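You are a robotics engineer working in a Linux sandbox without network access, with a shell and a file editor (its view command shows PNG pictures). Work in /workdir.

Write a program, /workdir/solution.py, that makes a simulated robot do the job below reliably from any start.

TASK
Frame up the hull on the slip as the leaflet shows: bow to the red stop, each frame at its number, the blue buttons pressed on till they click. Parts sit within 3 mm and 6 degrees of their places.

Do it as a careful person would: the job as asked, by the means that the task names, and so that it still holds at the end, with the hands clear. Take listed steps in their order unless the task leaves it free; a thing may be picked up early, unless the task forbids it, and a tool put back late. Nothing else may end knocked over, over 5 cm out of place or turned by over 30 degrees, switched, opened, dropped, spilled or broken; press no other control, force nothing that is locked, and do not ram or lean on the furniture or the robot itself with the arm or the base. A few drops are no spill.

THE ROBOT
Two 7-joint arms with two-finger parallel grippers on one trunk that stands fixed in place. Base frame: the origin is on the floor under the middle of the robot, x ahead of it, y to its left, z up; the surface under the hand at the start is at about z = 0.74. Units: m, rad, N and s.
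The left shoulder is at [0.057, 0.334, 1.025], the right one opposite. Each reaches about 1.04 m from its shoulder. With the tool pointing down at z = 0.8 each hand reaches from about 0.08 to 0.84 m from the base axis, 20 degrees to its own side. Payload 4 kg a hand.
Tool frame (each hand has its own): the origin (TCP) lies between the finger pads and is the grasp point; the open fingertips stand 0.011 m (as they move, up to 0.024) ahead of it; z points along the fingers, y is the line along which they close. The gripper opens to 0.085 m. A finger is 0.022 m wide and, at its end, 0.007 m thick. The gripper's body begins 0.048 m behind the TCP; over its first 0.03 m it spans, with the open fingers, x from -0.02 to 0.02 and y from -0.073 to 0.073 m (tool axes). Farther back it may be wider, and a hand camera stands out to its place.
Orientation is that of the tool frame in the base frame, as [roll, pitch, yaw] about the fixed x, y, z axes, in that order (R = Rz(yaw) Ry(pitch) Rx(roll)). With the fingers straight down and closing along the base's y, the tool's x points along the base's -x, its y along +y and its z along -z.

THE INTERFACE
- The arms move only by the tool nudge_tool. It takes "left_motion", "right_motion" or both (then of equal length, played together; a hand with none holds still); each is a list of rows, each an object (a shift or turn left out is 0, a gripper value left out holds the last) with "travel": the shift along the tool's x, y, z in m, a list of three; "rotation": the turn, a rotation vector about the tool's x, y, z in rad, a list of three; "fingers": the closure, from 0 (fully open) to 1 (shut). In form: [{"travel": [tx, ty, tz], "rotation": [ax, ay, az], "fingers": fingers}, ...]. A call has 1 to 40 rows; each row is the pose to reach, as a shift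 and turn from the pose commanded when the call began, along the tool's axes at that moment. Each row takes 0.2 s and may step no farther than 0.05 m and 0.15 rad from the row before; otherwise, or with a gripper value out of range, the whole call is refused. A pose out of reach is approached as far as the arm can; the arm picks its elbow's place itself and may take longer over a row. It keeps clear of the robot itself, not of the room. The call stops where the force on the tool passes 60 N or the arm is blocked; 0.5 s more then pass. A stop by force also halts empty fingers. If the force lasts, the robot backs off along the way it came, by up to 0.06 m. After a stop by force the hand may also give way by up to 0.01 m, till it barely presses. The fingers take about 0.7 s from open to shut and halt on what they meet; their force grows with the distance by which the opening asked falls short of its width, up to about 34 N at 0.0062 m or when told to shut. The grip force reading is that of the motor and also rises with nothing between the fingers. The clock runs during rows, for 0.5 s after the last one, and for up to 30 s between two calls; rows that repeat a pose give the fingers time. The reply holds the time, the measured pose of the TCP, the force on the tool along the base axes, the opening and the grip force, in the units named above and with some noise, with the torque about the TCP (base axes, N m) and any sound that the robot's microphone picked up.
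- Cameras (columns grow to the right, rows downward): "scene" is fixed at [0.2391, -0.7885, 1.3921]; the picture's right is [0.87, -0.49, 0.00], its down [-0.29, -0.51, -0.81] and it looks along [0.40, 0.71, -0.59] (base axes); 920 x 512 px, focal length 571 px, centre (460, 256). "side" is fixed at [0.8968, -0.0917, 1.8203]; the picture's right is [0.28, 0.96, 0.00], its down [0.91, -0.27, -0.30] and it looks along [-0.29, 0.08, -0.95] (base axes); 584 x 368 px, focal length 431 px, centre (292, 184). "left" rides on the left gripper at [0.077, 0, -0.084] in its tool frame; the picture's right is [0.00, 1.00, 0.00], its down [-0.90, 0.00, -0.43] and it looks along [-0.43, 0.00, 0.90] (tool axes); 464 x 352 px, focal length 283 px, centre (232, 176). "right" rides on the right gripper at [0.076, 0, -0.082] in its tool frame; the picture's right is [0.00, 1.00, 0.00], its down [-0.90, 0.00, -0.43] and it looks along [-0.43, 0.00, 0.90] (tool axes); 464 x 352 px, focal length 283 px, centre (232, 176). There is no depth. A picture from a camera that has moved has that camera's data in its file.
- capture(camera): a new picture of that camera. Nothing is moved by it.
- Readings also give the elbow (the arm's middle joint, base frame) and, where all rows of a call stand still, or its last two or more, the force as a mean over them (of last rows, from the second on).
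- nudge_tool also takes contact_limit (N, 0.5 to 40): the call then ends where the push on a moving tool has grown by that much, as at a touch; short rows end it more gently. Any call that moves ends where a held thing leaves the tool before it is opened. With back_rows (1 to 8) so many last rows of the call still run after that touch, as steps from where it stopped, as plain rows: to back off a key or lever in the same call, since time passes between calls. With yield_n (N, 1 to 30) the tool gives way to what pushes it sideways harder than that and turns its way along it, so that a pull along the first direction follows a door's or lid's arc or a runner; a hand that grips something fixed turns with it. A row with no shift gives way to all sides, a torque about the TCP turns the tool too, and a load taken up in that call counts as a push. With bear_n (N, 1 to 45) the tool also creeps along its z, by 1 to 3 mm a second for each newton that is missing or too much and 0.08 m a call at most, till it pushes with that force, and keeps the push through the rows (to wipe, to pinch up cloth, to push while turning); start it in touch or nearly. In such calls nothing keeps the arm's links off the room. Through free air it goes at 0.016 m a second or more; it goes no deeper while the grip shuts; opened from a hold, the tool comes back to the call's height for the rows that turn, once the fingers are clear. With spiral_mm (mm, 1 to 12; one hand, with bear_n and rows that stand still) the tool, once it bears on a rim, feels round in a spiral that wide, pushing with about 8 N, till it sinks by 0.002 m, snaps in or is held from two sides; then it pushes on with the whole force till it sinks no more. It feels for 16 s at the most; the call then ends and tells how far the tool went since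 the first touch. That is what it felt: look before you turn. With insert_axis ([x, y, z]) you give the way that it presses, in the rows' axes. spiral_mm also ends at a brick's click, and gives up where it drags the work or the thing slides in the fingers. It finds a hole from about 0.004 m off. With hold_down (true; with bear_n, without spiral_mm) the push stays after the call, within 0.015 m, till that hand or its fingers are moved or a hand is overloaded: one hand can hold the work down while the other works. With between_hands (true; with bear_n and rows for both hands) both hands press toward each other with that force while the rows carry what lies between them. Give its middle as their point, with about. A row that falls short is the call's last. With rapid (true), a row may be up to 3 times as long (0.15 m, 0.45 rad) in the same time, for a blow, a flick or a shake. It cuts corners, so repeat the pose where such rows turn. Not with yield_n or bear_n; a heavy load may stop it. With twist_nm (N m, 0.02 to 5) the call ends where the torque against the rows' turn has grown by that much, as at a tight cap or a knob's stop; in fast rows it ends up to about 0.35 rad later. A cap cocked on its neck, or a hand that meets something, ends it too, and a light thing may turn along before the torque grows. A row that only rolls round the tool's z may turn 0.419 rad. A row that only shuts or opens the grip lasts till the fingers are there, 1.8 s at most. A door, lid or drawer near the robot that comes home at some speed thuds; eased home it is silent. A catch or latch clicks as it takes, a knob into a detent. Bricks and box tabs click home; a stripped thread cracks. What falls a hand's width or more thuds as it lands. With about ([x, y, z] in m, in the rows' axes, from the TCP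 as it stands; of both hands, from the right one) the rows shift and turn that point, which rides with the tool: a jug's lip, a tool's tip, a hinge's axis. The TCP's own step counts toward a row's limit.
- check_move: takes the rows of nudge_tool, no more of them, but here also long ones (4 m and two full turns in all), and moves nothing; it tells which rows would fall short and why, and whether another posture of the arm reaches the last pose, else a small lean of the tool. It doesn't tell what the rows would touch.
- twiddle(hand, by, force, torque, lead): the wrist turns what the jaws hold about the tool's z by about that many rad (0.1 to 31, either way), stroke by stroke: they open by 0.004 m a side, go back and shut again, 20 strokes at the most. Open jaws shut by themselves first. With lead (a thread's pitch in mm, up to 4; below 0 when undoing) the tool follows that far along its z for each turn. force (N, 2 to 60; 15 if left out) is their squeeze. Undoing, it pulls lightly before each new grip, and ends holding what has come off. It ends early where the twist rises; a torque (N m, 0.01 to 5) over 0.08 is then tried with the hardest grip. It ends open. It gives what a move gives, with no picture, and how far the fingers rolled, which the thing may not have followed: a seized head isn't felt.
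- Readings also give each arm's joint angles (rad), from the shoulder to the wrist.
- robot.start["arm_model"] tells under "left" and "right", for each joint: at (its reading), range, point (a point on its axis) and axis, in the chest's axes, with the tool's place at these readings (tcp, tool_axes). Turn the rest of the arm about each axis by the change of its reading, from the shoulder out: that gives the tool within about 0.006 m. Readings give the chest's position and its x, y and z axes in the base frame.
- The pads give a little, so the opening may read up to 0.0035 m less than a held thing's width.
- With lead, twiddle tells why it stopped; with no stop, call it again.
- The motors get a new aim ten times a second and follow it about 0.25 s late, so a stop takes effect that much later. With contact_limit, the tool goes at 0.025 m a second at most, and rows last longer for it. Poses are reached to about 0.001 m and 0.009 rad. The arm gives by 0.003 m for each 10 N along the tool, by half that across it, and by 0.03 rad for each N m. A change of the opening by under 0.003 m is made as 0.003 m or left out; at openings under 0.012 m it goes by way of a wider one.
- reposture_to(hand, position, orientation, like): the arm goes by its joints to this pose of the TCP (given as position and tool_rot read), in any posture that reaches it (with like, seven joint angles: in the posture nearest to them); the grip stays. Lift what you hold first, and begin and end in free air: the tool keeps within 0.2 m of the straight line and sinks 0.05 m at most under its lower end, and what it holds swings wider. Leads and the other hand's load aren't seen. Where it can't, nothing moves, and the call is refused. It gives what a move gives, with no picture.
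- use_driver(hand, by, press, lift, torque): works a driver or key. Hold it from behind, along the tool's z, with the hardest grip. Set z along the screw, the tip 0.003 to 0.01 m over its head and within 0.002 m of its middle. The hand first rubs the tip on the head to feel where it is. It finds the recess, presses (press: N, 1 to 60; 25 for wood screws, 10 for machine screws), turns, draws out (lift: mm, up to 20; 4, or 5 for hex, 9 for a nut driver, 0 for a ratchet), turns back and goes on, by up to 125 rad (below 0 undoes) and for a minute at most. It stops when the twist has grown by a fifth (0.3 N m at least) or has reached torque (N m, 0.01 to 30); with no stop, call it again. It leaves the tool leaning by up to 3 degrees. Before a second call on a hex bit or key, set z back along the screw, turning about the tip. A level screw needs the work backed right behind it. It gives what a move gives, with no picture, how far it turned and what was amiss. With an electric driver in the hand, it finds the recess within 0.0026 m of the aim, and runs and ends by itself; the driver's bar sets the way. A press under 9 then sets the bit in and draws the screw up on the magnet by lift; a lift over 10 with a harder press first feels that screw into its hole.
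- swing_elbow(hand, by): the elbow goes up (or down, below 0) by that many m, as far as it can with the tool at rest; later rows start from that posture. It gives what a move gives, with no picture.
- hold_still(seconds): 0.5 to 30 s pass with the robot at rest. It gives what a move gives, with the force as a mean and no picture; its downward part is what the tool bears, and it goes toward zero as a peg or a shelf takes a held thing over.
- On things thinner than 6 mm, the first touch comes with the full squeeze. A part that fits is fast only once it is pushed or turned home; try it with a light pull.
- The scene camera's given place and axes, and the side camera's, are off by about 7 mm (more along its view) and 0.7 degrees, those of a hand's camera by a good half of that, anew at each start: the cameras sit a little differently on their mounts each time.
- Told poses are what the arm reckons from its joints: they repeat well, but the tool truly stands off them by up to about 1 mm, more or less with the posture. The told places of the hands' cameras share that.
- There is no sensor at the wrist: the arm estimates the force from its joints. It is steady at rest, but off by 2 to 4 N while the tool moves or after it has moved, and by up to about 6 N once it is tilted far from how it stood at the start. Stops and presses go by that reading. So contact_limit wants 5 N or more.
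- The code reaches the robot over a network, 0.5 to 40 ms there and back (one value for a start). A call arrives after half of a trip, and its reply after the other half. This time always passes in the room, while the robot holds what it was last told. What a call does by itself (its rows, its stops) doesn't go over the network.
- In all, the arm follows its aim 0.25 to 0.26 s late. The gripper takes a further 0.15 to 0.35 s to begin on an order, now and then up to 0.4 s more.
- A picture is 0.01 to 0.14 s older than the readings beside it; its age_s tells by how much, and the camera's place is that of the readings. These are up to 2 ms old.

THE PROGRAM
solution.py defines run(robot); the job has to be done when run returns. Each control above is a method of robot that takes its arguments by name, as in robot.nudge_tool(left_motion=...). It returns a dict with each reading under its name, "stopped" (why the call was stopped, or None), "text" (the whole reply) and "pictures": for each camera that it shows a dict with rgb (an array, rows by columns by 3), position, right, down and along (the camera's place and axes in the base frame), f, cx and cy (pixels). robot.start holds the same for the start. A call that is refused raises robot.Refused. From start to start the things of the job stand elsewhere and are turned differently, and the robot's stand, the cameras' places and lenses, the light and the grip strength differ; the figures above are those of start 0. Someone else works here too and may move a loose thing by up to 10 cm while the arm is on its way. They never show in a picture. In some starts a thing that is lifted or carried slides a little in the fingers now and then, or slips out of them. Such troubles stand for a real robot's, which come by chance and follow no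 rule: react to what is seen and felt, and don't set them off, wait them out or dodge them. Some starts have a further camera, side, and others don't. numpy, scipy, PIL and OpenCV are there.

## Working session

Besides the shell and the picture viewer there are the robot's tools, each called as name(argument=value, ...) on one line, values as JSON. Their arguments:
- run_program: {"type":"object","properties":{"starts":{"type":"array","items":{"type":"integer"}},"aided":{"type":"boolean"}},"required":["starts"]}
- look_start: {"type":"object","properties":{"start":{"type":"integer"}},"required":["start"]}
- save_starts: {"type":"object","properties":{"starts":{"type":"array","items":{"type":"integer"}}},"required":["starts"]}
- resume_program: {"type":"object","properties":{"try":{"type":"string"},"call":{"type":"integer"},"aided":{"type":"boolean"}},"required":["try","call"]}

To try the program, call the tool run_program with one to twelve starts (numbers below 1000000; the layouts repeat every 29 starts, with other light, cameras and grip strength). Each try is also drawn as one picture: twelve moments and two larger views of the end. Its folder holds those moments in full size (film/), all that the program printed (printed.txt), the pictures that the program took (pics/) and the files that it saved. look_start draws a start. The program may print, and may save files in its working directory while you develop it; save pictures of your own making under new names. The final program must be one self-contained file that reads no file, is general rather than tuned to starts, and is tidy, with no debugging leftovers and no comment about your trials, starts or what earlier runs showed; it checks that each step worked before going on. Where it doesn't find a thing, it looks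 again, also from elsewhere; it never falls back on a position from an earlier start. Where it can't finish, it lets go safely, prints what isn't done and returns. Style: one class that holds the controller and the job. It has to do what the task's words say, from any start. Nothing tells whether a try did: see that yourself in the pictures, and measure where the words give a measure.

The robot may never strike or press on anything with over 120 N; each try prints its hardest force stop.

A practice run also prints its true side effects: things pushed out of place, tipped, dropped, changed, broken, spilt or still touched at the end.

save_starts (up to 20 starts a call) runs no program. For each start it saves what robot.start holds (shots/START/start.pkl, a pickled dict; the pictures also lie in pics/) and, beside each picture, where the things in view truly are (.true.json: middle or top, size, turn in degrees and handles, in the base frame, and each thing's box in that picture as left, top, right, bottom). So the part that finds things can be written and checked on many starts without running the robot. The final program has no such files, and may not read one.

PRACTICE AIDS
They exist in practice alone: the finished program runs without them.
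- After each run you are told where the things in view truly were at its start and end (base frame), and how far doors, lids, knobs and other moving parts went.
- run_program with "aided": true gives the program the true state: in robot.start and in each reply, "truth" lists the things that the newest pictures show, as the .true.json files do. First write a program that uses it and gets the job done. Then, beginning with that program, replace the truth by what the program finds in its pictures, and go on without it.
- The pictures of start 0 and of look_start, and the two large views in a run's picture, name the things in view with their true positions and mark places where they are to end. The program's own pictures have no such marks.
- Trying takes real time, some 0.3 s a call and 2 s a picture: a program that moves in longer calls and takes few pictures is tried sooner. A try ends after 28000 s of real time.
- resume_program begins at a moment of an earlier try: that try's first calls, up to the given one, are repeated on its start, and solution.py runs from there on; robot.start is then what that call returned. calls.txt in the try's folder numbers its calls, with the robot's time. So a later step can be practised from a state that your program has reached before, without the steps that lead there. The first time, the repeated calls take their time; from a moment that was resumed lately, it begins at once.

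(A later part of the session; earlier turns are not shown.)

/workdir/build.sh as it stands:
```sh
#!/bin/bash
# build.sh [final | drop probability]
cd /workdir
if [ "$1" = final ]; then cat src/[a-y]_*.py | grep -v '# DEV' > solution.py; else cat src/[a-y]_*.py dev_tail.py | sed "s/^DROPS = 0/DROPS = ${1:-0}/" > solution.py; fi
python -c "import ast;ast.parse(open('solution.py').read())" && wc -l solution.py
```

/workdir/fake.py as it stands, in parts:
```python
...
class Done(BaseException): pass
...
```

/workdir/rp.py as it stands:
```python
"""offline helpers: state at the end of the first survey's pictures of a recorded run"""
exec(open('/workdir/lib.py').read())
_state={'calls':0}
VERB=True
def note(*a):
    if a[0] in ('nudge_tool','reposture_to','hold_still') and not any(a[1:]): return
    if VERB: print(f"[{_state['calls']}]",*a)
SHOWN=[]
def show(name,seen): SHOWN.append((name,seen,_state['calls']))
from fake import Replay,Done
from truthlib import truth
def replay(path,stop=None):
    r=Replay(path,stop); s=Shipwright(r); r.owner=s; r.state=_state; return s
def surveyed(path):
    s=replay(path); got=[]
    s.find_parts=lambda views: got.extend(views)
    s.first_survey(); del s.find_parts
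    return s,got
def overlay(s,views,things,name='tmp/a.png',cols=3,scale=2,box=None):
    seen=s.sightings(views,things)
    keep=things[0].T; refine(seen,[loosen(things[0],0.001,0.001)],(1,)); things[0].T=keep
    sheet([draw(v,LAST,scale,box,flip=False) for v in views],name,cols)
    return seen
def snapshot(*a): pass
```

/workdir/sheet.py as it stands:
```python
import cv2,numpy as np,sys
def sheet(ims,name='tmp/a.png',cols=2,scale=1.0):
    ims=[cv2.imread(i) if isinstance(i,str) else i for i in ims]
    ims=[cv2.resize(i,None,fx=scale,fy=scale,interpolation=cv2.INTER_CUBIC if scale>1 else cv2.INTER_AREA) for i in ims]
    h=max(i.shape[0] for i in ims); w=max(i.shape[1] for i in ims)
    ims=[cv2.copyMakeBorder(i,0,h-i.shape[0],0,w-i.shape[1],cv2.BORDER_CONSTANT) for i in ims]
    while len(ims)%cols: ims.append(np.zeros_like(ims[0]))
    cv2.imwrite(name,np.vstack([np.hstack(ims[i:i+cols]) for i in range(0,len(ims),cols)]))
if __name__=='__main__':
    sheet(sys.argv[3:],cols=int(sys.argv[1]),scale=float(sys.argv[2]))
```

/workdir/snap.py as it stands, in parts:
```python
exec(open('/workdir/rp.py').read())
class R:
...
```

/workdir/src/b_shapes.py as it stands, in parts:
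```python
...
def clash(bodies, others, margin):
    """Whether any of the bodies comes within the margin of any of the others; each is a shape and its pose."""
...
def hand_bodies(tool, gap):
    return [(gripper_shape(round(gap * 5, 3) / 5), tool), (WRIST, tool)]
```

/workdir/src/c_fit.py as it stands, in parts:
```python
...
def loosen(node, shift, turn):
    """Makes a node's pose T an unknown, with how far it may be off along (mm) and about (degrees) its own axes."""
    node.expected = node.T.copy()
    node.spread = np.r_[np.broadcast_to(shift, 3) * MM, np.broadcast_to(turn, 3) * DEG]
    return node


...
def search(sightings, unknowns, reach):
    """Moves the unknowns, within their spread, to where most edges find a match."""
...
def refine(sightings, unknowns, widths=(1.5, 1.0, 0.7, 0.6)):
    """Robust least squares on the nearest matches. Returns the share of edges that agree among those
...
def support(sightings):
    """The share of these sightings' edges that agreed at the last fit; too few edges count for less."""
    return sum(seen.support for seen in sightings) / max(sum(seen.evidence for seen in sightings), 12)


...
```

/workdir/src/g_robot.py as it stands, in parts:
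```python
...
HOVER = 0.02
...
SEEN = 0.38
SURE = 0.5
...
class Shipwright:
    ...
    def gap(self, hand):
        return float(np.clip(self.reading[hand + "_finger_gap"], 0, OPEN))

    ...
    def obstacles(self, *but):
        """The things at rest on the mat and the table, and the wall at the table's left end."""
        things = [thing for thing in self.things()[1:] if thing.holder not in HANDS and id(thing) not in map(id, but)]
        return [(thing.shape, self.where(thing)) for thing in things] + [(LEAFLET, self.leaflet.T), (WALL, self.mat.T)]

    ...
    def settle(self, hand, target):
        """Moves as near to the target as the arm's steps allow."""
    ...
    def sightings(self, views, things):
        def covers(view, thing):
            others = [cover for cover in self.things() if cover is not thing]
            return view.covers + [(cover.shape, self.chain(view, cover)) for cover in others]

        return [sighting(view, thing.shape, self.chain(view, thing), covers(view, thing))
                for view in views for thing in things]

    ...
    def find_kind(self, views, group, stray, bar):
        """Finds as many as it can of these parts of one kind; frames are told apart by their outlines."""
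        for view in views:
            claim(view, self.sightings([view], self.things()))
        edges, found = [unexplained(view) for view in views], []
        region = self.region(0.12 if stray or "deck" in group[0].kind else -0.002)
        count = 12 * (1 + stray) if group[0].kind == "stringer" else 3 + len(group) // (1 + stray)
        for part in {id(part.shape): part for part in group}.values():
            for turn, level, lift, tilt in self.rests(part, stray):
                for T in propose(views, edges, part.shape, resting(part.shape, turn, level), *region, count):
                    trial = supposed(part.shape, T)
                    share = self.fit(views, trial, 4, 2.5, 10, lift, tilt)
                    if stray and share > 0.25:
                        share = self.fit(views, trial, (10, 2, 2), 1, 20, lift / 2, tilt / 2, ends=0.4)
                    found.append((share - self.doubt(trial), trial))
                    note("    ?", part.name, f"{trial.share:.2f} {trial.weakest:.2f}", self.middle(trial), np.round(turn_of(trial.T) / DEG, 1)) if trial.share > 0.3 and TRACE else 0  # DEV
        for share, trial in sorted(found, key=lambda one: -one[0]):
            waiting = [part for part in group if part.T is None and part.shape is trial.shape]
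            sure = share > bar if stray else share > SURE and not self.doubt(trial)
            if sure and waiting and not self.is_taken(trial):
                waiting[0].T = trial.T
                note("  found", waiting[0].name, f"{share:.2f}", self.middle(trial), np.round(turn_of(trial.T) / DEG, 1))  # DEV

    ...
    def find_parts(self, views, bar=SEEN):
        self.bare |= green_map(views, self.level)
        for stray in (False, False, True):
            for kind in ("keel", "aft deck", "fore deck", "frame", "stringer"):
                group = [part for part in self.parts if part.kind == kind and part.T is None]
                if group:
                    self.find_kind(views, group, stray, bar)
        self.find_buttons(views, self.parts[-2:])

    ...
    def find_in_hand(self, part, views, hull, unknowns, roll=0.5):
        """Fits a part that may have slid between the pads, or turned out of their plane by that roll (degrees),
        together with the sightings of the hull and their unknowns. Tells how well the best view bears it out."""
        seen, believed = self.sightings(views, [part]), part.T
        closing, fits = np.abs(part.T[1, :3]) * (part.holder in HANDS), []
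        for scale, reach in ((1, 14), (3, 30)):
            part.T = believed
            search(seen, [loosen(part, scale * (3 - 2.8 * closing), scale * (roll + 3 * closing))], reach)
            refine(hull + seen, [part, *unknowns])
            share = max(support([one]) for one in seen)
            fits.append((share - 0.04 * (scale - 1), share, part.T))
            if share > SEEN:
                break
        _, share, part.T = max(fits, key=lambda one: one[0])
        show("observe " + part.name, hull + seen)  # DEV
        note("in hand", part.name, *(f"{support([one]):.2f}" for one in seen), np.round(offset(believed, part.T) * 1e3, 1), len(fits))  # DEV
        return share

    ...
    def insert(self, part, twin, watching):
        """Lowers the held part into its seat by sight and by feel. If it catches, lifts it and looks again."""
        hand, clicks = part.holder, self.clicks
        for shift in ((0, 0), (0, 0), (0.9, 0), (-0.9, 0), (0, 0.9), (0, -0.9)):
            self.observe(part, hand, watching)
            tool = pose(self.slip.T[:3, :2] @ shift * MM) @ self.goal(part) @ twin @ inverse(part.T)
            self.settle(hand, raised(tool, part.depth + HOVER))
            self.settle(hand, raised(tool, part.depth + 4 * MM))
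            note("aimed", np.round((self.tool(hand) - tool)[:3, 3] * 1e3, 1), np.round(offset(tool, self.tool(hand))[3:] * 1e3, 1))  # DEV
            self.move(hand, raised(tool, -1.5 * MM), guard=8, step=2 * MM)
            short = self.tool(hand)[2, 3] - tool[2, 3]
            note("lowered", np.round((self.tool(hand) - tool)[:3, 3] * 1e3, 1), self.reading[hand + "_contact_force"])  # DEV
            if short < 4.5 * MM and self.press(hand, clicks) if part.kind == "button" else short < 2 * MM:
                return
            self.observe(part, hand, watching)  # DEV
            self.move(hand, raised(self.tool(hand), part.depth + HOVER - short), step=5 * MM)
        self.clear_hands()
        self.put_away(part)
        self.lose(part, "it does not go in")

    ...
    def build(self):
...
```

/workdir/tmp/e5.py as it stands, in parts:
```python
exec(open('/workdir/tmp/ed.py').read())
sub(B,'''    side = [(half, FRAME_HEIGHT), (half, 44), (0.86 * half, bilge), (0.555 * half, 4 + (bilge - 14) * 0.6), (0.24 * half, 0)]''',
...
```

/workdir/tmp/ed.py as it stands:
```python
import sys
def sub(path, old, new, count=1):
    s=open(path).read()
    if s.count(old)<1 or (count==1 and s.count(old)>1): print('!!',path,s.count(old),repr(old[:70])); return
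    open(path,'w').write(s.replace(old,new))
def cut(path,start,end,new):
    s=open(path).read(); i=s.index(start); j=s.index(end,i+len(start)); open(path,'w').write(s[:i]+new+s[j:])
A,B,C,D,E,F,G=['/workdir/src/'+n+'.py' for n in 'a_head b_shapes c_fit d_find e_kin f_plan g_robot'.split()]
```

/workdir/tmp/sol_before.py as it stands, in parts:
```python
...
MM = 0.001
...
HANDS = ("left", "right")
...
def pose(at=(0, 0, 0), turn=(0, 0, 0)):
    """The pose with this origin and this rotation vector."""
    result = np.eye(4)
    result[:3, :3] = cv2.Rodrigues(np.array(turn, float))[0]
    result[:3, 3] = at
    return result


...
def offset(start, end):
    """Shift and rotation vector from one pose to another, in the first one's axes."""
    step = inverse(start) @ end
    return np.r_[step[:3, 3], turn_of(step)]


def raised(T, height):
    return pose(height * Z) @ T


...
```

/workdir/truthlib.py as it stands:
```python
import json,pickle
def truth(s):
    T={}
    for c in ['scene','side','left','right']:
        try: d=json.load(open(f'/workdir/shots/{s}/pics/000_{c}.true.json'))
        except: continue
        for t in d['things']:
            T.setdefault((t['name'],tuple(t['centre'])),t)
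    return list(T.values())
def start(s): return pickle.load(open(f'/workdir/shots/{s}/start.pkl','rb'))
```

```bash
cd /workdir && cat lib.py | head -20; cat > t32.py <<'EOF'
import sys,pickle,copy
exec(open('/workdir/rp.py').read())
VERB=False
out=[]
def scan(s,part,views,tag):
    keep=part.T; seen=s.sightings(views,[part]); rows=[]
    for shift in range(-40,41,8):
        part.T=keep@pose(shift*MM*X)
        search(seen,[loosen(part,(3,0.3,0.7),0.3)],8); e=refine(seen,[part])
        rows.append((offset(keep,part.T)[0]*1e3,support(seen),e))
    part.T=keep
    rows=np.array(rows); k=rows[5]; o=rows[np.abs(rows[:,0]-k[0])>3]; b=o[np.argmax(o[:,1]+0.3*o[:,2])]
    print(run_,_state['calls'],tag,part.name[:4],part.holder,len(views),'here %.1f %.2f %.2f'%tuple(k),'| other %.1f %.2f %.2f'%tuple(b),'| margin %.2f'%(k[1]+.3*k[2]-b[1]-.3*b[2]),flush=True)
for run_ in sys.argv[1:]:
    s=replay('runs/'+run_)
    fa,fh=s.find_again,s.find_in_hand
    def find_again(part,views):
        fa(part,views)
        if part.kind=='stringer': scan(s,part,views,'close')
    def find_in_hand(part,views,*a):
        r=fh(part,views,*a)
        if part.kind=='stringer': scan(s,part,views,'hand')
        if part.kind=='aft deck': raise Done()
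        return r
    s.find_again,s.find_in_hand=find_again,find_in_hand
    try: s.build()
    except Done: pass
EOF
export OMP_NUM_THREADS=1
(python t32.py 022_start352 022_start414 022_start445 022_start505 > tmp/s1.txt 2>&1 &) ; timeout 570 python t32.py 022_start535 022_start565 022_start595  > tmp/s2.txt 2>&1; cat tmp/s1.txt tmp/s2.txt
```

```text
import glob as _g, pickle, sys, time
for _f in sorted(_g.glob('/workdir/src/[a-y]_*.py')):
    exec(compile(open(_f).read(),_f,'exec'),globals())
np.set_printoptions(suppress=True,linewidth=200,precision=3)
from sheet import sheet
def draw(view,each,scale=3,box=None,flip=True,gamma=0.8):
    im=(255*(view.rgb[...,::-1]/255.)**gamma).astype('u1')
    im=cv2.resize(im,None,fx=scale,fy=scale,interpolation=cv2.INTER_CUBIC)
    allp=[]
    for e in each:
        if e.seen.view is not view: continue
        px=edge_geometry(e.seen,e.index,[])[0]; allp.append(px)
        for p,a in zip(px,e.agree):
            q=((p+0.5)*scale-0.5)*16
            cv2.circle(im,(int(q[0]),int(q[1])),20,(0,255,255) if a>0.35 else (255,0,255) if a>0.12 else (0,0,255),-1,cv2.LINE_AA,4)
    if box=='auto' and allp:
        p=np.vstack(allp); lo=np.maximum(p.min(0)-12,0).astype(int); hi=(p.max(0)+12).astype(int); box=(lo[0],lo[1],hi[0],hi[1])
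    if box and box!='auto': im=im[box[1]*scale:box[3]*scale,box[0]*scale:box[2]*scale]
    return im[::-1,::-1].copy() if flip else im
def tool_of(read,h):
022_start352 380 close port None 3 here 0.0 0.79 0.79 | other 37.1 0.73 0.36 | margin 0.18
022_start352 383 close port None 3 here -0.0 0.76 0.71 | other 15.9 0.72 0.32 | margin 0.15
022_start352 393 hand port left 2 here 0.0 0.67 0.63 | other 42.6 0.56 0.29 | margin 0.21
022_start352 403 hand port keel 2 here 0.0 0.64 0.60 | other -33.1 0.59 0.52 | margin 0.08
022_start352 411 close port keel 2 here -0.0 0.76 0.64 | other -7.9 0.76 0.69 | margin -0.01
022_start352 414 close port keel 3 here 0.0 0.74 0.60 | other -8.0 0.74 0.64 | margin -0.01
022_start352 423 hand port left 2 here 0.1 0.72 0.70 | other 24.6 0.62 0.38 | margin 0.19
022_start352 432 hand port keel 2 here 0.0 0.65 0.54 | other 27.1 0.63 0.32 | margin 0.09
022_start352 443 close star None 3 here -0.1 0.71 0.22 | other 15.7 0.75 0.74 | margin -0.20
022_start352 446 close star None 3 here 0.0 0.70 0.21 | other 15.2 0.72 0.69 | margin -0.16
022_start352 458 hand star left 2 here 0.1 0.57 0.29 | other 19.9 0.67 0.58 | margin -0.19
022_start352 465 hand star left 2 here 2.8 0.62 0.38 | other 12.6 0.67 0.62 | margin -0.12
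022_start352 468 hand star left 2 here -0.0 0.59 0.35 | other 11.7 0.64 0.58 | margin -0.11
022_start352 474 hand star left 2 here 5.4 0.66 0.61 | other -14.3 0.61 0.18 | margin 0.18
022_start352 477 hand star left 2 here -0.0 0.63 0.57 | other -19.1 0.57 0.34 | margin 0.13
022_start352 484 hand star left 2 here 0.1 0.59 0.44 | other 30.9 0.54 0.18 | margin 0.13
022_start352 487 hand star left 2 here -0.0 0.64 0.52 | other 36.6 0.53 0.13 | margin 0.22
022_start352 495 hand star left 2 here 0.0 0.62 0.53 | other -35.8 0.55 0.18 | margin 0.17
022_start352 498 hand star left 2 here 0.0 0.65 0.53 | other -22.4 0.56 0.15 | margin 0.20
022_start352 503 hand star left 2 here -0.0 0.60 0.50 | other -18.1 0.55 0.13 | margin 0.16
022_start352 506 hand star left 2 here 0.0 0.66 0.56 | other -28.8 0.56 0.16 | margin 0.22
022_start352 513 hand star left 2 here 0.3 0.64 0.47 | other 34.4 0.57 0.17 | margin 0.15
022_start535 359 close port None 3 here 0.0 0.70 0.61 | other 23.6 0.59 0.30 | margin 0.21
022_start535 362 close port None 3 here 0.0 0.70 0.59 | other 31.1 0.63 0.34 | margin 0.15
022_start535 374 hand port right 2 here -0.0 0.70 0.61 | other 17.1 0.60 0.27 | margin 0.20
022_start535 384 hand port keel 2 here 0.0 0.72 0.61 | other 5.5 0.73 0.70 | margin -0.03
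022_start535 395 close star None 3 here -0.0 0.75 0.75 | other -24.6 0.71 0.31 | margin 0.18
022_start535 398 close star None 3 here 0.0 0.78 0.72 | other -15.8 0.74 0.27 | margin 0.17
022_start535 409 hand star left 2 here -0.0 0.64 0.56 | other -25.7 0.54 0.16 | margin 0.22
022_start535 418 hand star keel 2 here 0.0 0.62 0.44 | other -10.2 0.60 0.25 | margin 0.08bash: 22941 Killed                     timeout 570 python t32.py 022_start535 022_start565 022_start595 > tmp/s2.txt 2>&1
```

```bash
cd /workdir && pkill -f t32.py; tail -n +23 tmp/s1.txt; grep -n "def clash" -A16 src/*.py | cut -d- -f3- | cut -c1-130; grep -n "def within" -A14 src/*.py | cut -d- -f3-| cut -c1-130; cat src/f_plan.py | sed -n 1,122p
```

```text
src/b_shapes.py:254:def clash(bodies, others, margin):
    """Whether any of the bodies comes within the margin of any of the others; each is a shape and its pose."""
    for (a, at_a), (b, at_b) in itertools.product(bodies, others):
        if np.linalg.norm(apply(at_a, a.middle) - apply(at_b, b.middle)) < a.radius + b.radius + margin:
            step = inverse(at_b) @ at_a
            if within(b, apply(step, a.wire), margin).any() or within(a, apply(inverse(step), b.wire), margin).any():
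                return True
    return False


def wire_of(bodies):
    return np.vstack([apply(T, shape.wire) for shape, T in bodies])


def lowest(bodies):
    return min(apply(T, shape.corners)[:, 2].min() for shape, T in bodies)

src/b_shapes.py:238:def within(shape, points, margin):
    """Which of the points, in the shape's axes, lie in it or within the margin of it."""
    found = np.zeros(len(points), bool)
    near = np.flatnonzero((np.abs(points - shape.middle) < shape.corners.max(0) - shape.middle + margin).all(1))
    for solid in shape.solids if len(near) else ():
        local = points[near] @ solid.axes[:3, :3]
        low, high = np.r_[solid.outline.min(0), solid.low], np.r_[solid.outline.max(0), solid.high]
        boxed = ((local > low - margin) & (local < high + margin)).all(1)
        if boxed.any():
            sides, off = np.roll(solid.outline, -1, axis=0) - solid.outline, local[boxed, None, :2] - solid.outline
            along = np.clip((off * sides).sum(2) / ((sides ** 2).sum(1) + 1e-15), 0, 1)
            distance = np.linalg.norm(off - along[..., None] * sides, axis=2).min(1)
            found[near[boxed]] |= inside(solid.outline, local[boxed]) | (distance < margin)
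    return found


src/g_robot.py:250:    def within_reach(self, hand, tool):
        """The tool's pose, shifted along the table as little as the arm needs."""
        outward = unit((tool[:3, 3] - self.arms[hand].points[1]) * (1, 1, 0))
        for shift in sorted(np.arange(-0.3, 0.2, 0.02), key=abs):
            if posture(self.arms[hand], pose(shift * outward) @ tool) is not None:
                return pose(shift * outward) @ tool
        return tool

    # ------------------------------------------------------------ seeing

    def look(self, hand):
        view = make_view(self.robot.capture(camera=hand)["pictures"][hand])
        view.hand, view.tool, view.other_tool = hand, Record(T=self.tool(hand)), self.tool(other(hand))
        view.chain = [back(self.mounts[hand]), back(view.tool)]
        view.gripper = gripper_shape(round(self.gap(hand), 4))

# ---------------------------------------------------------------- the parts and the ways to hold them

COMPASS = np.c_[circle(0, 0, 1, 24), np.zeros(24)]


def pinch(spot, closing, toward, tilt, width, opening, cost=0.0, beyond=6):
    """A grasp in a part's axes: the pads come in that way, leaning about the closing line, till they reach the spot."""
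    along = pose(turn=tilt * DEG * closing)[:3, :3] @ toward
    across = np.cross(closing, along)
    deepest = (PAD * MM @ [across @ toward, along @ toward]).max()
    tip = np.array(spot) * MM + beyond * MM * (along - (along @ toward) * toward) - deepest * toward
    return Record(T=pose_from_axes(tip - fingertip(width * MM) * along, across, closing, along),
                  width=width * MM, opening=opening * MM, cost=cost)


def from_above(spots, closing, width, opening):
    return [pinch(spot, side * closing, -Z, tilt, width, opening, abs(spot[0]) / 50 + (spot[2] - spots[0][2]) / 5)
            for spot in spots for side in (1, -1) for tilt in range(-36, 37, 12)]


def by_edges(shape, places):
    """Grasps across a plate that lies on a face or is propped up. Each place is an axis and how far along it."""
    plate, found = shape.solids[0], []
    rim, normal = np.vstack([edge[0] for edge in prism_edges(plate, MM)]) / MM, plate.axes[:3, 2]
    for (axis, place), face, roll in itertools.product(places, (1, -1), range(-36, 37, 12)):
        closing, toward = apply(pose(turn=roll * DEG * axis), [np.cross(normal, axis), face * normal])
        strip = rim[np.abs(rim @ axis - place) < 9]
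        across, width = strip @ closing, np.ptp(strip @ closing)
        for depth, play, cost in ((4, 9, 0), (0.3, 9, 0.4), (0.3, 4.5, 1.8)):
            spot = place * axis + (across.min() + width / 2) * closing + ((strip @ toward).max() + depth) * toward
            cost += abs(place) / 100 + abs(roll) / 30
            found += [pinch(spot, side * closing, toward, tilt, width, width + play, cost)
                      for side in (1, -1) for tilt in (0, -20, 20) if (width + play) * MM < OPEN]
    return found


def by_faces(shape):
    """Grasps all round the rim of a plate that leans on something."""
    plate, found = shape.solids[0], []
    corners = cv2.convexHull(np.float32(plate.outline / MM))[:, 0]
    normal, middle = plate.axes[:3, 2], (plate.low + plate.high) / 2 / MM
    for start, end in zip(corners, np.roll(corners, -1, axis=0)):
        inward = np.cross(normal, apply(plate.axes, [*unit(end - start), 0]))
        count = int(np.linalg.norm(end - start) / 30 + 0.6)
        for place in np.linspace(start, end, 2 * count + 1)[1::2]:
            for depth, opening, cost in ((12, 16, 1), (5.5, 10, 2.5)):
                spot = apply(plate.axes, [*place, middle]) + depth * inward
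                found += [pinch(spot, side * normal, inward, tilt, PLY, opening, cost)
                          for side in (1, -1) for tilt in (0, -35, 35)]
    return [grasp for grasp in found if not clash(hand_bodies(grasp.T, grasp.opening)[:1], [(shape, np.eye(4))], MM)]


def button_grasps():
    """By its side, deep or shallow and at a slant from either end; and by its two ends."""
    width, middle = 2 * BUTTON_RADIUS, BUTTON_HEIGHT / 2
    slants = [(0, 3.5), (0, -1.5), (12, 3.5), (24, 4), (24, -1.5), (36, 4.5), (48, 5), (60, 5)]
    by_side = [pinch((0, 0, middle - end * depth), Y, -end * Z, side * tilt, width, 29, (depth < 0) * 0.7, 3)
               for end in (1, -1) for tilt, depth in slants for side in (1, -1)[:1 + (tilt > 0)]]
    by_ends = [pinch((0, 0.6, middle), side * Z, -Y, tilt, BUTTON_HEIGHT, 25, 0, 4)
               for side in (1, -1) for tilt in (0, -22, 22)]
    return by_side + by_ends


def make_part(name, kind, shape, seat, depth, grasps, across=()):
    """Seat is its pose in the hull, depth how far it travels down into it. The grasps can seat it; a plate
    that has fallen is taken across at those places or by its rim. T is its pose in its holder's axes."""
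    places = [(X, x) for x in across] + [(Z, FRAME_HEIGHT - 8)] * (kind == "frame")
    rescues = by_edges(shape, places) + by_faces(shape) if places else []
    return Record(name=name, kind=kind, shape=shape, seat=seat, depth=depth * MM, grasps=grasps, rescues=rescues,
                  T=None, holder=None, near=None, grasp=None, taken_from=None, seated=False, tried=[])


def kit():
    """The parts in the leaflet's order."""
    def at(x, y, z, yaw=0):
        return pose(np.array([x, y, z]) * MM, yaw * DEG * Z)

    grasps = from_above([(x, 0, 32) for x in (0, -45, 45, -90, 90)], Y, PLY, 22)
    parts = [make_part("keel", "keel", KEEL, at(0.1, 0, 0), 10, grasps, (-95, -57, 57, 95))]
    for k, x in enumerate(STATIONS):
        seat, grasps = at(x, 0, KEEL_TOP - FRAME_HEIGHT, 90), from_above([(18, 0, 30)], Y, PLY, 20)
        parts.append(make_part(f"frame {k + 1}", "frame", FRAMES[k], seat, FRAME_HEIGHT, grasps, (-15, 0)))
    for name, y in (("port stringer", NOTCH), ("starboard stringer", -NOTCH)):
        seat = at(-19, y, KEEL_TOP - STRINGER_HEIGHT)
        grasps = from_above([(x, 0, z) for x in (0, 38, 76) for z in (4, 8.5)], Y, PLY, 18)
        parts.append(make_part(name, "stringer", STRINGER, seat, STRINGER_HEIGHT, grasps, (0, 40, 80, 110)))
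    for name, shape, x, hatch, across in (("aft deck", AFT_DECK, -81, 40, -75), ("fore deck", FORE_DECK, 84, 26, 20)):
        grasps = from_above([(0, 0, 7)], Y, 28, 44) + from_above([(0, 0, 7)], X, hatch, hatch + 16)
        parts.append(make_part(name, name, shape, at(x, 0, KEEL_TOP), 13, grasps, [across]))
    for name, x in (("aft button", PEGS[0]), ("fore button", PEGS[-1])):
        parts.append(make_part(name, "button", BUTTON, at(x, 0, KEEL_TOP + PLY), 9, button_grasps()))
    return parts


def resting(shape, turn, level, spot=(0, 0, 0)):
    """The pose of a shape that is turned so and rests on that level, with its middle over that spot."""
    T = pose(spot, turn) @ pose(-shape.middle)
    return raised(T, level - lowest([(shape, T)]))


def strain(joints):
    """How awkward a posture is: the arm stretched, or the wrist near the end of its turn."""
    return 3 * max(0, 0.9 - joints[3]) + 2 * max(0, abs(joints[6]) - 2.3) + 2 * max(0, abs(joints[5]) - 1.7)


def vantage(target, azimuth, slant, distance):
    """The pose of a camera that looks at the target from that side, so far off the vertical, over its fingers."""
    along = -pose(turn=azimuth * DEG * Z)[:3, :3] @ [np.sin(slant * DEG), 0, np.cos(slant * DEG)]
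    down = unit(Z - along[2] * along)
    return pose_from_axes(target - distance * along, np.cross(down, along), down, along)


def upright_tool(at, azimuth):
    """The tool pointing down, with its camera on that side."""
    return pose(at, azimuth * DEG * Z) @ pose(turn=np.pi * X)


def backed_off(tool, height):
    """The tool's pose drawn back to that height over itself, as steeply as what is between its fingers allows."""
    way = Z - tool[2, 1] * tool[:3, 1]
    return pose(way * height / way[2]) @ tool
```

```bash
cd /workdir && cp -r src tmp/src_v5 && python - <<'EOF'
exec(open('/workdir/tmp/ed.py').read())
sub(G,'''        together with the sightings of the hull and their unknowns. Tells how well the best view bears it out."""
''','''        together with the sightings of the hull and their unknowns. Tells how well the best view bears it out.
        A held stringer has to agree at its ends, too."""
''')
sub(G,'''            refine(hull + seen, [part, *unknowns])
            share = max(support([one]) for one in seen)
            fits.append((share - 0.04 * (scale - 1), share, part.T))
            if share > SEEN:
                break
''','''            ends = refine(hull + seen, [part, *unknowns])
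            share = max(support([one]) for one in seen)
            doubt = max(0, SURE - ends) * (part.kind == "stringer" and part.holder in HANDS)
            fits.append((share - doubt - 0.04 * (scale - 1), share, part.T))
            if share > SEEN and not doubt:
                break
''')
sub(G,'''            self.settle(hand, raised(tool, part.depth + HOVER))
            self.settle(hand, raised(tool, part.depth + 4 * MM))
''','''            note("room", part.name, [int(clash(hand_bodies(tool, self.gap(hand)), self.obstacles(), m * MM)) for m in (1, 0, -0.7)])  # DEV
            if clash(hand_bodies(tool, self.gap(hand)), self.obstacles(), -0.7 * MM):
                break
            self.settle(hand, raised(tool, part.depth + HOVER))
            self.settle(hand, raised(tool, part.depth + 4 * MM))
''')
sub(G,'''If it catches, lifts it and looks again."""''','''If it catches, lifts it and looks again.
        If that is of no use, or it has slid so far that the fingers have no room, puts it away for a new grasp."""''')
EOF
cat > t33.py <<'EOF'
import sys
exec(open('/workdir/rp.py').read())
def show(*a): pass
def note(*a):
    if a[0]=='room' and any(a[2]) or a[0]=='in hand' and 'stringer' in a[1]: print(run_,f"[{_state['calls']}]",*a,flush=True)
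for run_ in sys.argv[1:]:
    s=replay('runs/'+run_)
    try: s.build()
    except Done: print(run_,'done at',_state['calls'],flush=True)
EOF
export OMP_NUM_THREADS=1
(for r in 022_start352 022_start445 022_start505 022_start655; do python t33.py $r; done > tmp/s1.txt 2>&1 &) ; (for r in 022_start565 022_start595 022_start414 020_start241; do python t33.py $r; done > tmp/s2.txt 2>&1 &); sleep 560; cat tmp/s1.txt tmp/s2.txt
```

```text
022_start352 [393] in hand port stringer 0.67 0.67 [-0.9  0.2  0.9  3.4 11.1  1.3] 1
022_start352 [403] in hand port stringer 0.68 0.60 [ 2.8 -0.3 -0.4 26.1  1.1  0.8] 1
022_start352 [423] in hand port stringer 0.71 0.73 [-0.1 -0.7  0.1 21.7 -0.4 -9.4] 1
022_start352 [432] in hand port stringer 0.68 0.62 [ 0.2  0.7  0.9  1.7 -4.8  4.1] 1
022_start352 [458] in hand starboard stringer 0.76 0.64 [15.1  0.4  2.1 35.9  4.7  1.5] 2
022_start352 [458] room starboard stringer [1, 1, 1]
fit_in starboard stringer: the arm was stopped on its way up
rise left: the arm was stopped on its way up
park left: the arm was stopped on its way up
park right: the right arm was stopped on its way
fit_in starboard stringer: the right arm has no free way
rise left: the arm was stopped on its way up
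park left: the arm was stopped on its way up
park right: the right arm has no free way
fit_in starboard stringer: the right arm has no free way
rise left: the arm was stopped on its way up
park left: the arm was stopped on its way up
park right: the right arm has no free way
fit_in starboard stringer: the right arm has no free way
rise left: the arm was stopped on its way up
park left: the arm was stopped on its way up
park right: the right arm has no free way
fit_in starboard stringer: the right arm has no free way
rise left: the arm was stopped on its way up
park left: the arm was stopped on its way up
park right: the right arm has no free way
fit_in starboard stringer: the right arm has no free way
rise left: the arm was stopped on its way up
park left: the arm was stopped on its way up
park right: the right arm has no free way
fit_in starboard stringer: the right arm has no free way
rise left: the arm was stopped on its way up
park left: the arm was stopped on its way up
park right: the right arm has no free way
fit_in starboard stringer: the right arm has no free way
rise left: the arm was stopped on its way up
park left: the arm was stopped on its way up
park right: the right arm has no free way
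fit_in starboard stringer: the right arm has no free way
rise left: the arm was stopped on its way up
park left: the arm was stopped on its way up
park right: the right arm has no free way
fit_in starboard stringer: the right arm has no free way
rise left: the arm was stopped on its way up
park left: the arm was stopped on its way up
park right: the right arm has no free way
fit_in starboard stringer: the arm was stopped on its way up
rise left: the arm was stopped on its way up
park left: the arm was stopped on its way up
park right: the right arm has no free way
fit_in starboard stringer: the right arm has no free way
rise left: the arm was stopped on its way up
park left: the arm was stopped on its way up
park right: the right arm has no free way
fit_in starboard stringer: the right arm has no free way
rise left: the arm was stopped on its way up
park left: the arm was stopped on its way up
park right: the right arm has no free way
fit_in starboard stringer: the arm was stopped on its way up
rise left: the arm was stopped on its way up
park left: the arm was stopped on its way up
park right: the right arm has no free way
rise left: the arm was stopped on its way up
park left: the arm was stopped on its way up
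park right: the right arm has no free way
Not done: starboard stringer, aft deck, fore deck, aft button, fore button
fit_in frame 3: it slipped out of the fingers
022_start445 [418] in hand port stringer 0.66 0.75 [ 0.6 -0.1  0.9 -7.7  7.2  2.9] 1
022_start445 [428] in hand port stringer 0.66 0.73 [ 0.   0.5  0.1  2.5 -3.  -4.2] 1
022_start445 [452] in hand starboard stringer 0.67 0.72 [ 0.3  0.6 -0.2 21.7  1.5 -2.1] 1
022_start445 [461] in hand starboard stringer 0.65 0.69 [ 0.2 -0.4  0.4  1.9 -1.1 -0.2] 1
The hull is framed up.
fit_in frame 4: it slipped out of the fingers
022_start505 [420] in hand port stringer 0.69 0.56 [-0.3  0.2 -0.7  7.3 -1.  -0.7] 2
022_start505 [428] in hand port stringer 0.79 0.61 [-0.7  0.2  0.9  2.1 -1.2  4.6] 1
022_start505 [453] in hand starboard stringer 0.60 0.66 [-0.5 -0.1  2.1 -6.3 18.4  0.9] 1
022_start505 [463] in hand starboard stringer 0.73 0.63 [ -0.5  -0.   -0.7 -20.6  -7.9  -2.1] 1
fit_in frame 3: it slipped out of the fingers
fit_in frame 6: it slipped out of the fingers
022_start565 [473] in hand port stringer 0.60 0.73 [ -0.4  -0.3  -1.5 -11.4  -5.   -1.1] 1
022_start565 [485] in hand port stringer 0.57 0.68 [ 0.3  0.2  0.1 -4.3  2.5  2.8] 1
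022_start565 [512] in hand starboard stringer 0.57 0.70 [-0.4  0.4  0.2 13.6  4.2 -5.5] 1
022_start565 [521] in hand starboard stringer 0.64 0.59 [ 0.5 -0.1  0.8 17.3  0.2 -1. ] 1
The hull is framed up.
022_start595 [389] in hand port stringer 0.60 0.57 [-0.1  0.1  0.7  7.4  7.1 -2. ] 1
022_start595 [399] in hand port stringer 0.78 0.54 [ -0.    0.7  -1.2  46.4 -13.7  -4.1] 1
022_start595 [422] in hand starboard stringer 0.71 0.55 [-0.4 -0.   0.1 -5.2 -7.8 -1.3] 2
022_start595 [433] in hand starboard stringer 0.80 0.51 [ 0.  -0.9  0.2 -9.2  1.2 -8.2] 1
The hull is framed up.
022_start414 [384] in hand port stringer 0.66 0.63 [-1.4  0.1  0.2  8.8  2.4  0.8] 1
022_start414 [392] in hand port stringer 0.71 0.61 [ 0.3 -0.4  0.1  5.1 -2.1  2.5] 1
022_start414 [420] in hand starboard stringer 0.73 0.58 [ 0.2  0.  -0.6  3.8  5.5  0.1] 1
022_start414 [429] in hand starboard stringer 0.74 0.55 [ 0.6  0.7  0.4  7.6  3.  -3.1] 1
The hull is framed up.
```

```bash
cd /workdir && sleep 200; tail -n 12 tmp/s1.txt | cut -c1-120; tail -n 6 tmp/s2.txt | cut -c1-120; pkill -f t33.py; ./build.sh 0.65
```

```text
022_start445 [461] in hand starboard stringer 0.65 0.69 [ 0.2 -0.4  0.4  1.9 -1.1 -0.2] 1
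The hull is framed up.
fit_in frame 4: it slipped out of the fingers
022_start505 [420] in hand port stringer 0.69 0.56 [-0.3  0.2 -0.7  7.3 -1.  -0.7] 2
022_start505 [428] in hand port stringer 0.79 0.61 [-0.7  0.2  0.9  2.1 -1.2  4.6] 1
022_start505 [453] in hand starboard stringer 0.60 0.66 [-0.5 -0.1  2.1 -6.3 18.4  0.9] 1
022_start505 [463] in hand starboard stringer 0.73 0.63 [ -0.5  -0.   -0.7 -20.6  -7.9  -2.1] 1
The hull is framed up.
022_start655 [377] in hand port stringer 0.76 0.64 [  0.1  -0.2  -0.5 -21.5   3.   -3.8] 1
022_start655 [385] in hand port stringer 0.72 0.61 [  0.1   0.    0.6 -18.9  -0.5   1.5] 1
022_start655 [410] in hand starboard stringer 0.70 0.70 [  1.1  -0.3   0.8 -24.9   5.6  -4.4] 1
022_start655 [420] in hand starboard stringer 0.72 0.63 [ -0.3   1.2   0.6 -11.2   3.6   0.2] 1
020_start241 [185] room frame 3 [1, 0, 0]
fit_in frame 3: the slip is not where it was
park left: the left arm has no free way
fit_in frame 3: the left arm cannot get over it
DIVERGED at 200
020_start241 done at 199
2363 solution.py
```

run_program(starts=[699,715,717,719,721])

```text
start 699: the program ran to its end; ended at 2147 s after 992 calls; force stops 0; side effects: none; picture: runs/023_start699/film.png
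truly, at the start (base frame, m): building slip middle [0.487, 0.015, 0.763], turned -90.0 degrees; keel middle [0.379, 0.012, 0.785], turned -90.0 degrees; hull frame middle [0.353, 0.364, 0.773], turned -90.0 degrees; hull frame middle [0.477, 0.321, 0.773], turned -90.0 degrees; hull frame middle [0.353, 0.278, 0.773], turned -90.0 degrees; hull frame middle [0.477, 0.407, 0.773], turned -90.0 degrees; hull frame middle [0.477, 0.278, 0.773], turned -90.0 degrees; hull frame middle [0.353, 0.321, 0.773], turned -90.0 degrees; hull frame middle [0.477, 0.364, 0.773], turned -90.0 degrees; hull frame middle [0.353, 0.407, 0.773], turned -90.0 degrees; stringer middle [0.359, 0.303, 0.756], turned -1.0 degrees; stringer middle [0.339, 0.02, 0.756], turned -90.0 degrees; aft deck middle [0.373, -0.303, 0.765], turned -90.0 degrees; fore deck middle [0.543, -0.336, 0.764], turned -174.0 degrees; deck button middle [0.254, -0.315, 0.747], turned 66.0 degrees; deck button middle [0.289, -0.33, 0.755], turned -90.0 degrees
truly, at the end (base frame, m): building slip middle [0.487, 0.015, 0.763], turned -90.0 degrees; keel middle [0.487, 0.006, 0.805], turned -90.0 degrees; hull frame middle [0.487, 0.166, 0.805], turned -90.0 degrees; hull frame middle [0.487, 0.128, 0.805], turned -90.0 degrees; hull frame middle [0.487, 0.09, 0.805], turned -90.0 degrees; hull frame middle [0.487, 0.052, 0.805], turned -90.0 degrees; hull frame middle [0.487, 0.015, 0.805], turned -90.0 degrees; hull frame middle [0.487, -0.023, 0.805], turned -90.0 degrees; hull frame middle [0.487, -0.061, 0.805], turned -90.0 degrees; hull frame middle [0.487, -0.099, 0.805], turned -90.0 degrees; stringer middle [0.511, 0.034, 0.822], turned -90.0 degrees; stringer middle [0.463, 0.034, 0.822],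 turned -90.0 degrees; aft deck middle [0.488, 0.095, 0.839], turned -90.0 degrees; fore deck middle [0.488, -0.073, 0.839], turned -90.0 degrees; deck button middle [0.487, 0.147, 0.842], turned -118.0 degrees; deck button middle [0.487, -0.119, 0.842], turned -14.0 degrees
 hull is framed up.
cpu 429 calls 992 left []
                                                                                                                                                                                                                                                                                                                                                                                                                                                                                                                                                                                                                                                                                                                                                                                                                                                                                                                                                                                                                                                                                                                                                                                                                                                                                                                                                                                                                                                                                                                                                                                                                                                                                                                                                                                                                                                                                                                                                                                                                                                                                                                                                              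                                                                                                                                                                                                                                                                                                                                                                                    END

start 715: the program ran to its end; ended at 2971 s after 1218 calls; force stops 0; side effects: none; picture: runs/023_start715/film.png
truly, at the start (base frame, m): building slip middle [0.637, 0.015, 0.763], turned -90.0 degrees; keel middle [0.529, 0.012, 0.785], turned -90.0 degrees; hull frame middle [0.503, 0.364, 0.773], turned -90.0 degrees; hull frame middle [0.627, 0.321, 0.773], turned -90.0 degrees; hull frame middle [0.503, 0.278, 0.773], turned -90.0 degrees; hull frame middle [0.627, 0.407, 0.773], turned -90.0 degrees; hull frame middle [0.627, 0.278, 0.773], turned -90.0 degrees; hull frame middle [0.503, 0.321, 0.773], turned -90.0 degrees; hull frame middle [0.627, 0.364, 0.773], turned -90.0 degrees; hull frame middle [0.503, 0.407, 0.773], turned -90.0 degrees; stringer middle [0.427, -0.04, 0.756], turned 80.0 degrees; stringer middle [0.489, 0.02, 0.756], turned -90.0 degrees; aft deck middle [0.468, -0.239, 0.763], turned 0.0 degrees; fore deck middle [0.695, -0.316, 0.763], turned 101.0 degrees; deck button middle [0.422, -0.358, 0.755], turned -22.0 degrees; deck button middle [0.509, -0.414, 0.755], turned -146.0 degrees
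truly, at the end (base frame, m): building slip middle [0.638, 0.015, 0.763], turned -90.0 degrees; keel middle [0.638, 0.008, 0.806], turned -90.0 degrees; hull frame middle [0.638, 0.168, 0.805], turned -93.0 degrees; hull frame middle [0.638, 0.13, 0.805], turned -88.0 degrees; hull frame middle [0.638, 0.092, 0.805], turned 90.0 degrees; hull frame middle [0.638, 0.054, 0.805], turned 90.0 degrees; hull frame middle [0.638, 0.016, 0.805], turned 90.0 degrees; hull frame middle [0.638, -0.022, 0.805], turned -90.0 degrees; hull frame middle [0.638, -0.06, 0.805], turned -90.0 degrees; hull frame middle [0.638, -0.098, 0.805], turned -90.0 degrees; stringer middle [0.614, 0.037, 0.822], turned 90.0 degrees; stringer middle [0.662, 0.035, 0.822], turned -90.0 degrees; aft deck middle [0.638, 0.097, 0.84], turned -91.0 degrees; fore deck middle [0.637, -0.072, 0.84], turned -90.0 degrees; deck button middle [0.638, -0.117, 0.842], turned 37.0 degrees; deck button middle [0.638, 0.149, 0.842], turned -121.0 degrees
hull is framed up.
cpu 672 calls 1218 left []
                                                                                                                                                                                                                                                                                                                                                                                                                                                                                                                                                                                                                                                                                                                                                                                                                                                                                                                                                                                                                                                                                                                                                                                                                                                                                                                                                                           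                                                                                                                                                                                                                                                                                                                                                                                                                                                                                                                                                                                                                                                                                                                                                                                                                                                                                                                                                                                                                                                                                                                                                                       END

start 717: the program ran to its end; ended at 7976 s after 3819 calls; force stops 0; side effects: none; picture: runs/023_start717/film.png
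truly, at the start (base frame, m): building slip middle [0.637, 0.065, 0.763], turned -90.0 degrees; keel middle [0.529, 0.062, 0.785], turned -90.0 degrees; hull frame middle [0.503, 0.414, 0.773], turned -90.0 degrees; hull frame middle [0.627, 0.371, 0.773], turned -90.0 degrees; hull frame middle [0.503, 0.328, 0.773], turned -90.0 degrees; hull frame middle [0.627, 0.457, 0.773], turned -90.0 degrees; hull frame middle [0.627, 0.328, 0.773], turned -90.0 degrees; hull frame middle [0.503, 0.371, 0.773], turned -90.0 degrees; hull frame middle [0.627, 0.414, 0.773], turned -90.0 degrees; hull frame middle [0.503, 0.457, 0.773], turned -90.0 degrees; stringer middle [0.422, 0.212, 0.756], turned 84.0 degrees; stringer middle [0.489, 0.07, 0.756], turned -90.0 degrees; aft deck middle [0.523, -0.252, 0.765], turned -90.0 degrees; fore deck middle [0.671, -0.333, 0.761], turned -108.0 degrees; deck button middle [0.403, -0.255, 0.748], turned -48.0 degrees; deck button middle [0.412, -0.374, 0.747], turned -117.0 degrees
truly, at the end (base frame, m): building slip middle [0.637, 0.065, 0.763], turned -90.0 degrees; keel middle [0.637, 0.057, 0.805], turned -90.0 degrees; hull frame middle [0.637, 0.217, 0.805], turned -94.0 degrees; hull frame middle [0.637, 0.187, 0.832], turned 73.0 degrees; hull frame middle [0.637, 0.141, 0.805], turned 90.0 degrees; hull frame middle [0.637, 0.103, 0.805], turned -90.0 degrees; hull frame middle [0.637, 0.065, 0.805], turned -90.0 degrees; hull frame middle [0.637, 0.027, 0.805], turned -90.0 degrees; hull frame middle [0.637, -0.011, 0.805], turned -90.0 degrees; hull frame middle [0.637, -0.049, 0.805], turned -90.0 degrees; stringer middle [0.393, 0.343, 0.742], turned 95.0 degrees; stringer middle [0.448, 0.34, 0.75], turned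 -94.0 degrees; aft deck middle [0.502, -0.16, 0.762], turned 90.0 degrees; fore deck middle [0.637, -0.024, 0.839], turned -89.0 degrees; deck button middle [0.637, 0.198, 0.842], turned 61.0 degrees; deck button middle [0.637, -0.068, 0.842], turned -150.0 degrees
 stringer', 'starboard stringer', 'aft deck']
                                                                                                                                                                                                                                                                                                                                                                                                                                                                                                                                                                                                                                                                                                                                                                                                                                                                                                                                                                                                                                                                                                                                                                                                                                                                                                                                                                                                                                                                                                                                                                                                                                                                                                                                                                                                                                                                                                                                                                                                                                                                                                                                                                       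                                                                                                                                                                                                                                                                                                                                                                           END

start 719: the program ran to its end; ended at 2626 s after 1115 calls; force stops 0; side effects: none; picture: runs/023_start719/film.png
truly, at the start (base frame, m): building slip middle [0.637, 0.065, 0.763], turned -90.0 degrees; keel middle [0.529, 0.062, 0.785], turned -90.0 degrees; hull frame middle [0.503, 0.414, 0.773], turned -90.0 degrees; hull frame middle [0.627, 0.371, 0.773], turned -90.0 degrees; hull frame middle [0.503, 0.328, 0.773], turned -90.0 degrees; hull frame middle [0.627, 0.457, 0.773], turned -90.0 degrees; hull frame middle [0.627, 0.328, 0.773], turned -90.0 degrees; hull frame middle [0.503, 0.371, 0.773], turned -90.0 degrees; hull frame middle [0.627, 0.414, 0.773], turned -90.0 degrees; hull frame middle [0.503, 0.457, 0.773], turned -90.0 degrees; stringer middle [0.424, -0.028, 0.756], turned 73.0 degrees; stringer middle [0.489, 0.07, 0.756], turned -90.0 degrees; aft deck middle [0.513, -0.295, 0.765], turned -106.0 degrees; fore deck middle [0.724, -0.258, 0.759], turned 53.0 degrees; deck button middle [0.402, -0.224, 0.748], turned -98.0 degrees; deck button middle [0.405, -0.361, 0.747], turned 141.0 degrees
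truly, at the end (base frame, m): building slip middle [0.637, 0.065, 0.763], turned -90.0 degrees; keel middle [0.638, 0.056, 0.806], turned -90.0 degrees; hull frame middle [0.638, 0.216, 0.805], turned -90.0 degrees; hull frame middle [0.638, 0.178, 0.805], turned -90.0 degrees; hull frame middle [0.638, 0.14, 0.805], turned -90.0 degrees; hull frame middle [0.638, 0.102, 0.805], turned -91.0 degrees; hull frame middle [0.638, 0.064, 0.805], turned 89.0 degrees; hull frame middle [0.638, 0.026, 0.805], turned -90.0 degrees; hull frame middle [0.638, -0.012, 0.805], turned 90.0 degrees; hull frame middle [0.638, -0.05, 0.805], turned 90.0 degrees; stringer middle [0.614, 0.083, 0.822], turned 90.0 degrees; stringer middle [0.662, 0.083, 0.822], turned -90.0 degrees; aft deck middle [0.638, 0.145, 0.84], turned -90.0 degrees; fore deck middle [0.638, -0.024, 0.839], turned -90.0 degrees; deck button middle [0.638, -0.069, 0.842], turned -71.0 degrees; deck button middle [0.638, 0.197, 0.842], turned -157.0 degrees
hull is framed up.
cpu 604 calls 1115 left []
                                                                                                                                                                                                                                                                                                                                                                                                                                                                                                                                                                                                                                                                                                                                                                                                                                                                                                                                                                                                                                                                                                                                                                                                                                                                                                                                                                          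                                                                                                                                                                                                                                                                                                                                                                                                                                                                                                                                                                                                                                                                                                                                                                                                                                                                                                                                                                                                                                                                                                                                                                        END

start 721: the program ran to its end; ended at 2141 s after 942 calls; force stops 0; side effects: none; picture: runs/023_start721/film.png
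truly, at the start (base frame, m): building slip middle [0.591, 0.162, 0.763], turned -75.0 degrees; keel middle [0.479, 0.112, 0.785], turned -90.0 degrees; hull frame middle [0.453, 0.464, 0.773], turned -90.0 degrees; hull frame middle [0.577, 0.421, 0.773], turned -90.0 degrees; hull frame middle [0.453, 0.378, 0.773], turned -90.0 degrees; hull frame middle [0.577, 0.507, 0.773], turned -90.0 degrees; hull frame middle [0.577, 0.378, 0.773], turned -90.0 degrees; hull frame middle [0.453, 0.421, 0.773], turned -90.0 degrees; hull frame middle [0.577, 0.464, 0.773], turned -90.0 degrees; hull frame middle [0.453, 0.507, 0.773], turned -90.0 degrees; stringer middle [0.382, 0.161, 0.756], turned 92.0 degrees; stringer middle [0.439, 0.12, 0.756], turned -90.0 degrees; aft deck middle [0.473, -0.203, 0.765], turned -90.0 degrees; fore deck middle [0.661, -0.232, 0.759], turned 61.0 degrees; deck button middle [0.389, -0.18, 0.755], turned -90.0 degrees; deck button middle [0.446, -0.308, 0.755], turned 154.0 degrees
truly, at the end (base frame, m): building slip middle [0.591, 0.162, 0.763], turned -75.0 degrees; keel middle [0.593, 0.155, 0.806], turned -75.0 degrees; hull frame middle [0.553, 0.309, 0.805], turned -75.0 degrees; hull frame middle [0.562, 0.273, 0.805], turned -75.0 degrees; hull frame middle [0.572, 0.236, 0.805], turned -75.0 degrees; hull frame middle [0.581, 0.199, 0.805], turned -75.0 degrees; hull frame middle [0.591, 0.163, 0.805], turned -75.0 degrees; hull frame middle [0.6, 0.126, 0.805], turned -75.0 degrees; hull frame middle [0.61, 0.089, 0.805], turned -75.0 degrees; hull frame middle [0.62, 0.052, 0.805], turned -75.0 degrees; stringer middle [0.563, 0.175, 0.822], turned 105.0 degrees; stringer middle [0.609, 0.187, 0.822], turned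 -75.0 degrees; aft deck middle [0.57, 0.241, 0.84], turned -75.0 degrees; fore deck middle [0.613, 0.077, 0.84], turned -75.0 degrees; deck button middle [0.557, 0.291, 0.842], turned -57.0 degrees; deck button middle [0.624, 0.034, 0.842], turned -137.0 degrees
 hull is framed up.
cpu 433 calls 942 left []
                                                                                                                                                                                                                                                                                                                                                                                                                                                                                                                                                                                                                                                                                                                                                                                                                                                                                                                                                                                                                                                                                                                                                                                                                                                                                                                                                                                                                                                                                                                                                                                                                                                                                                                                                                                                                                                                                                                                                                                                                                                                                                                                                                          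                                                                                                                                                                                                                                                                                                                                                                        END
```

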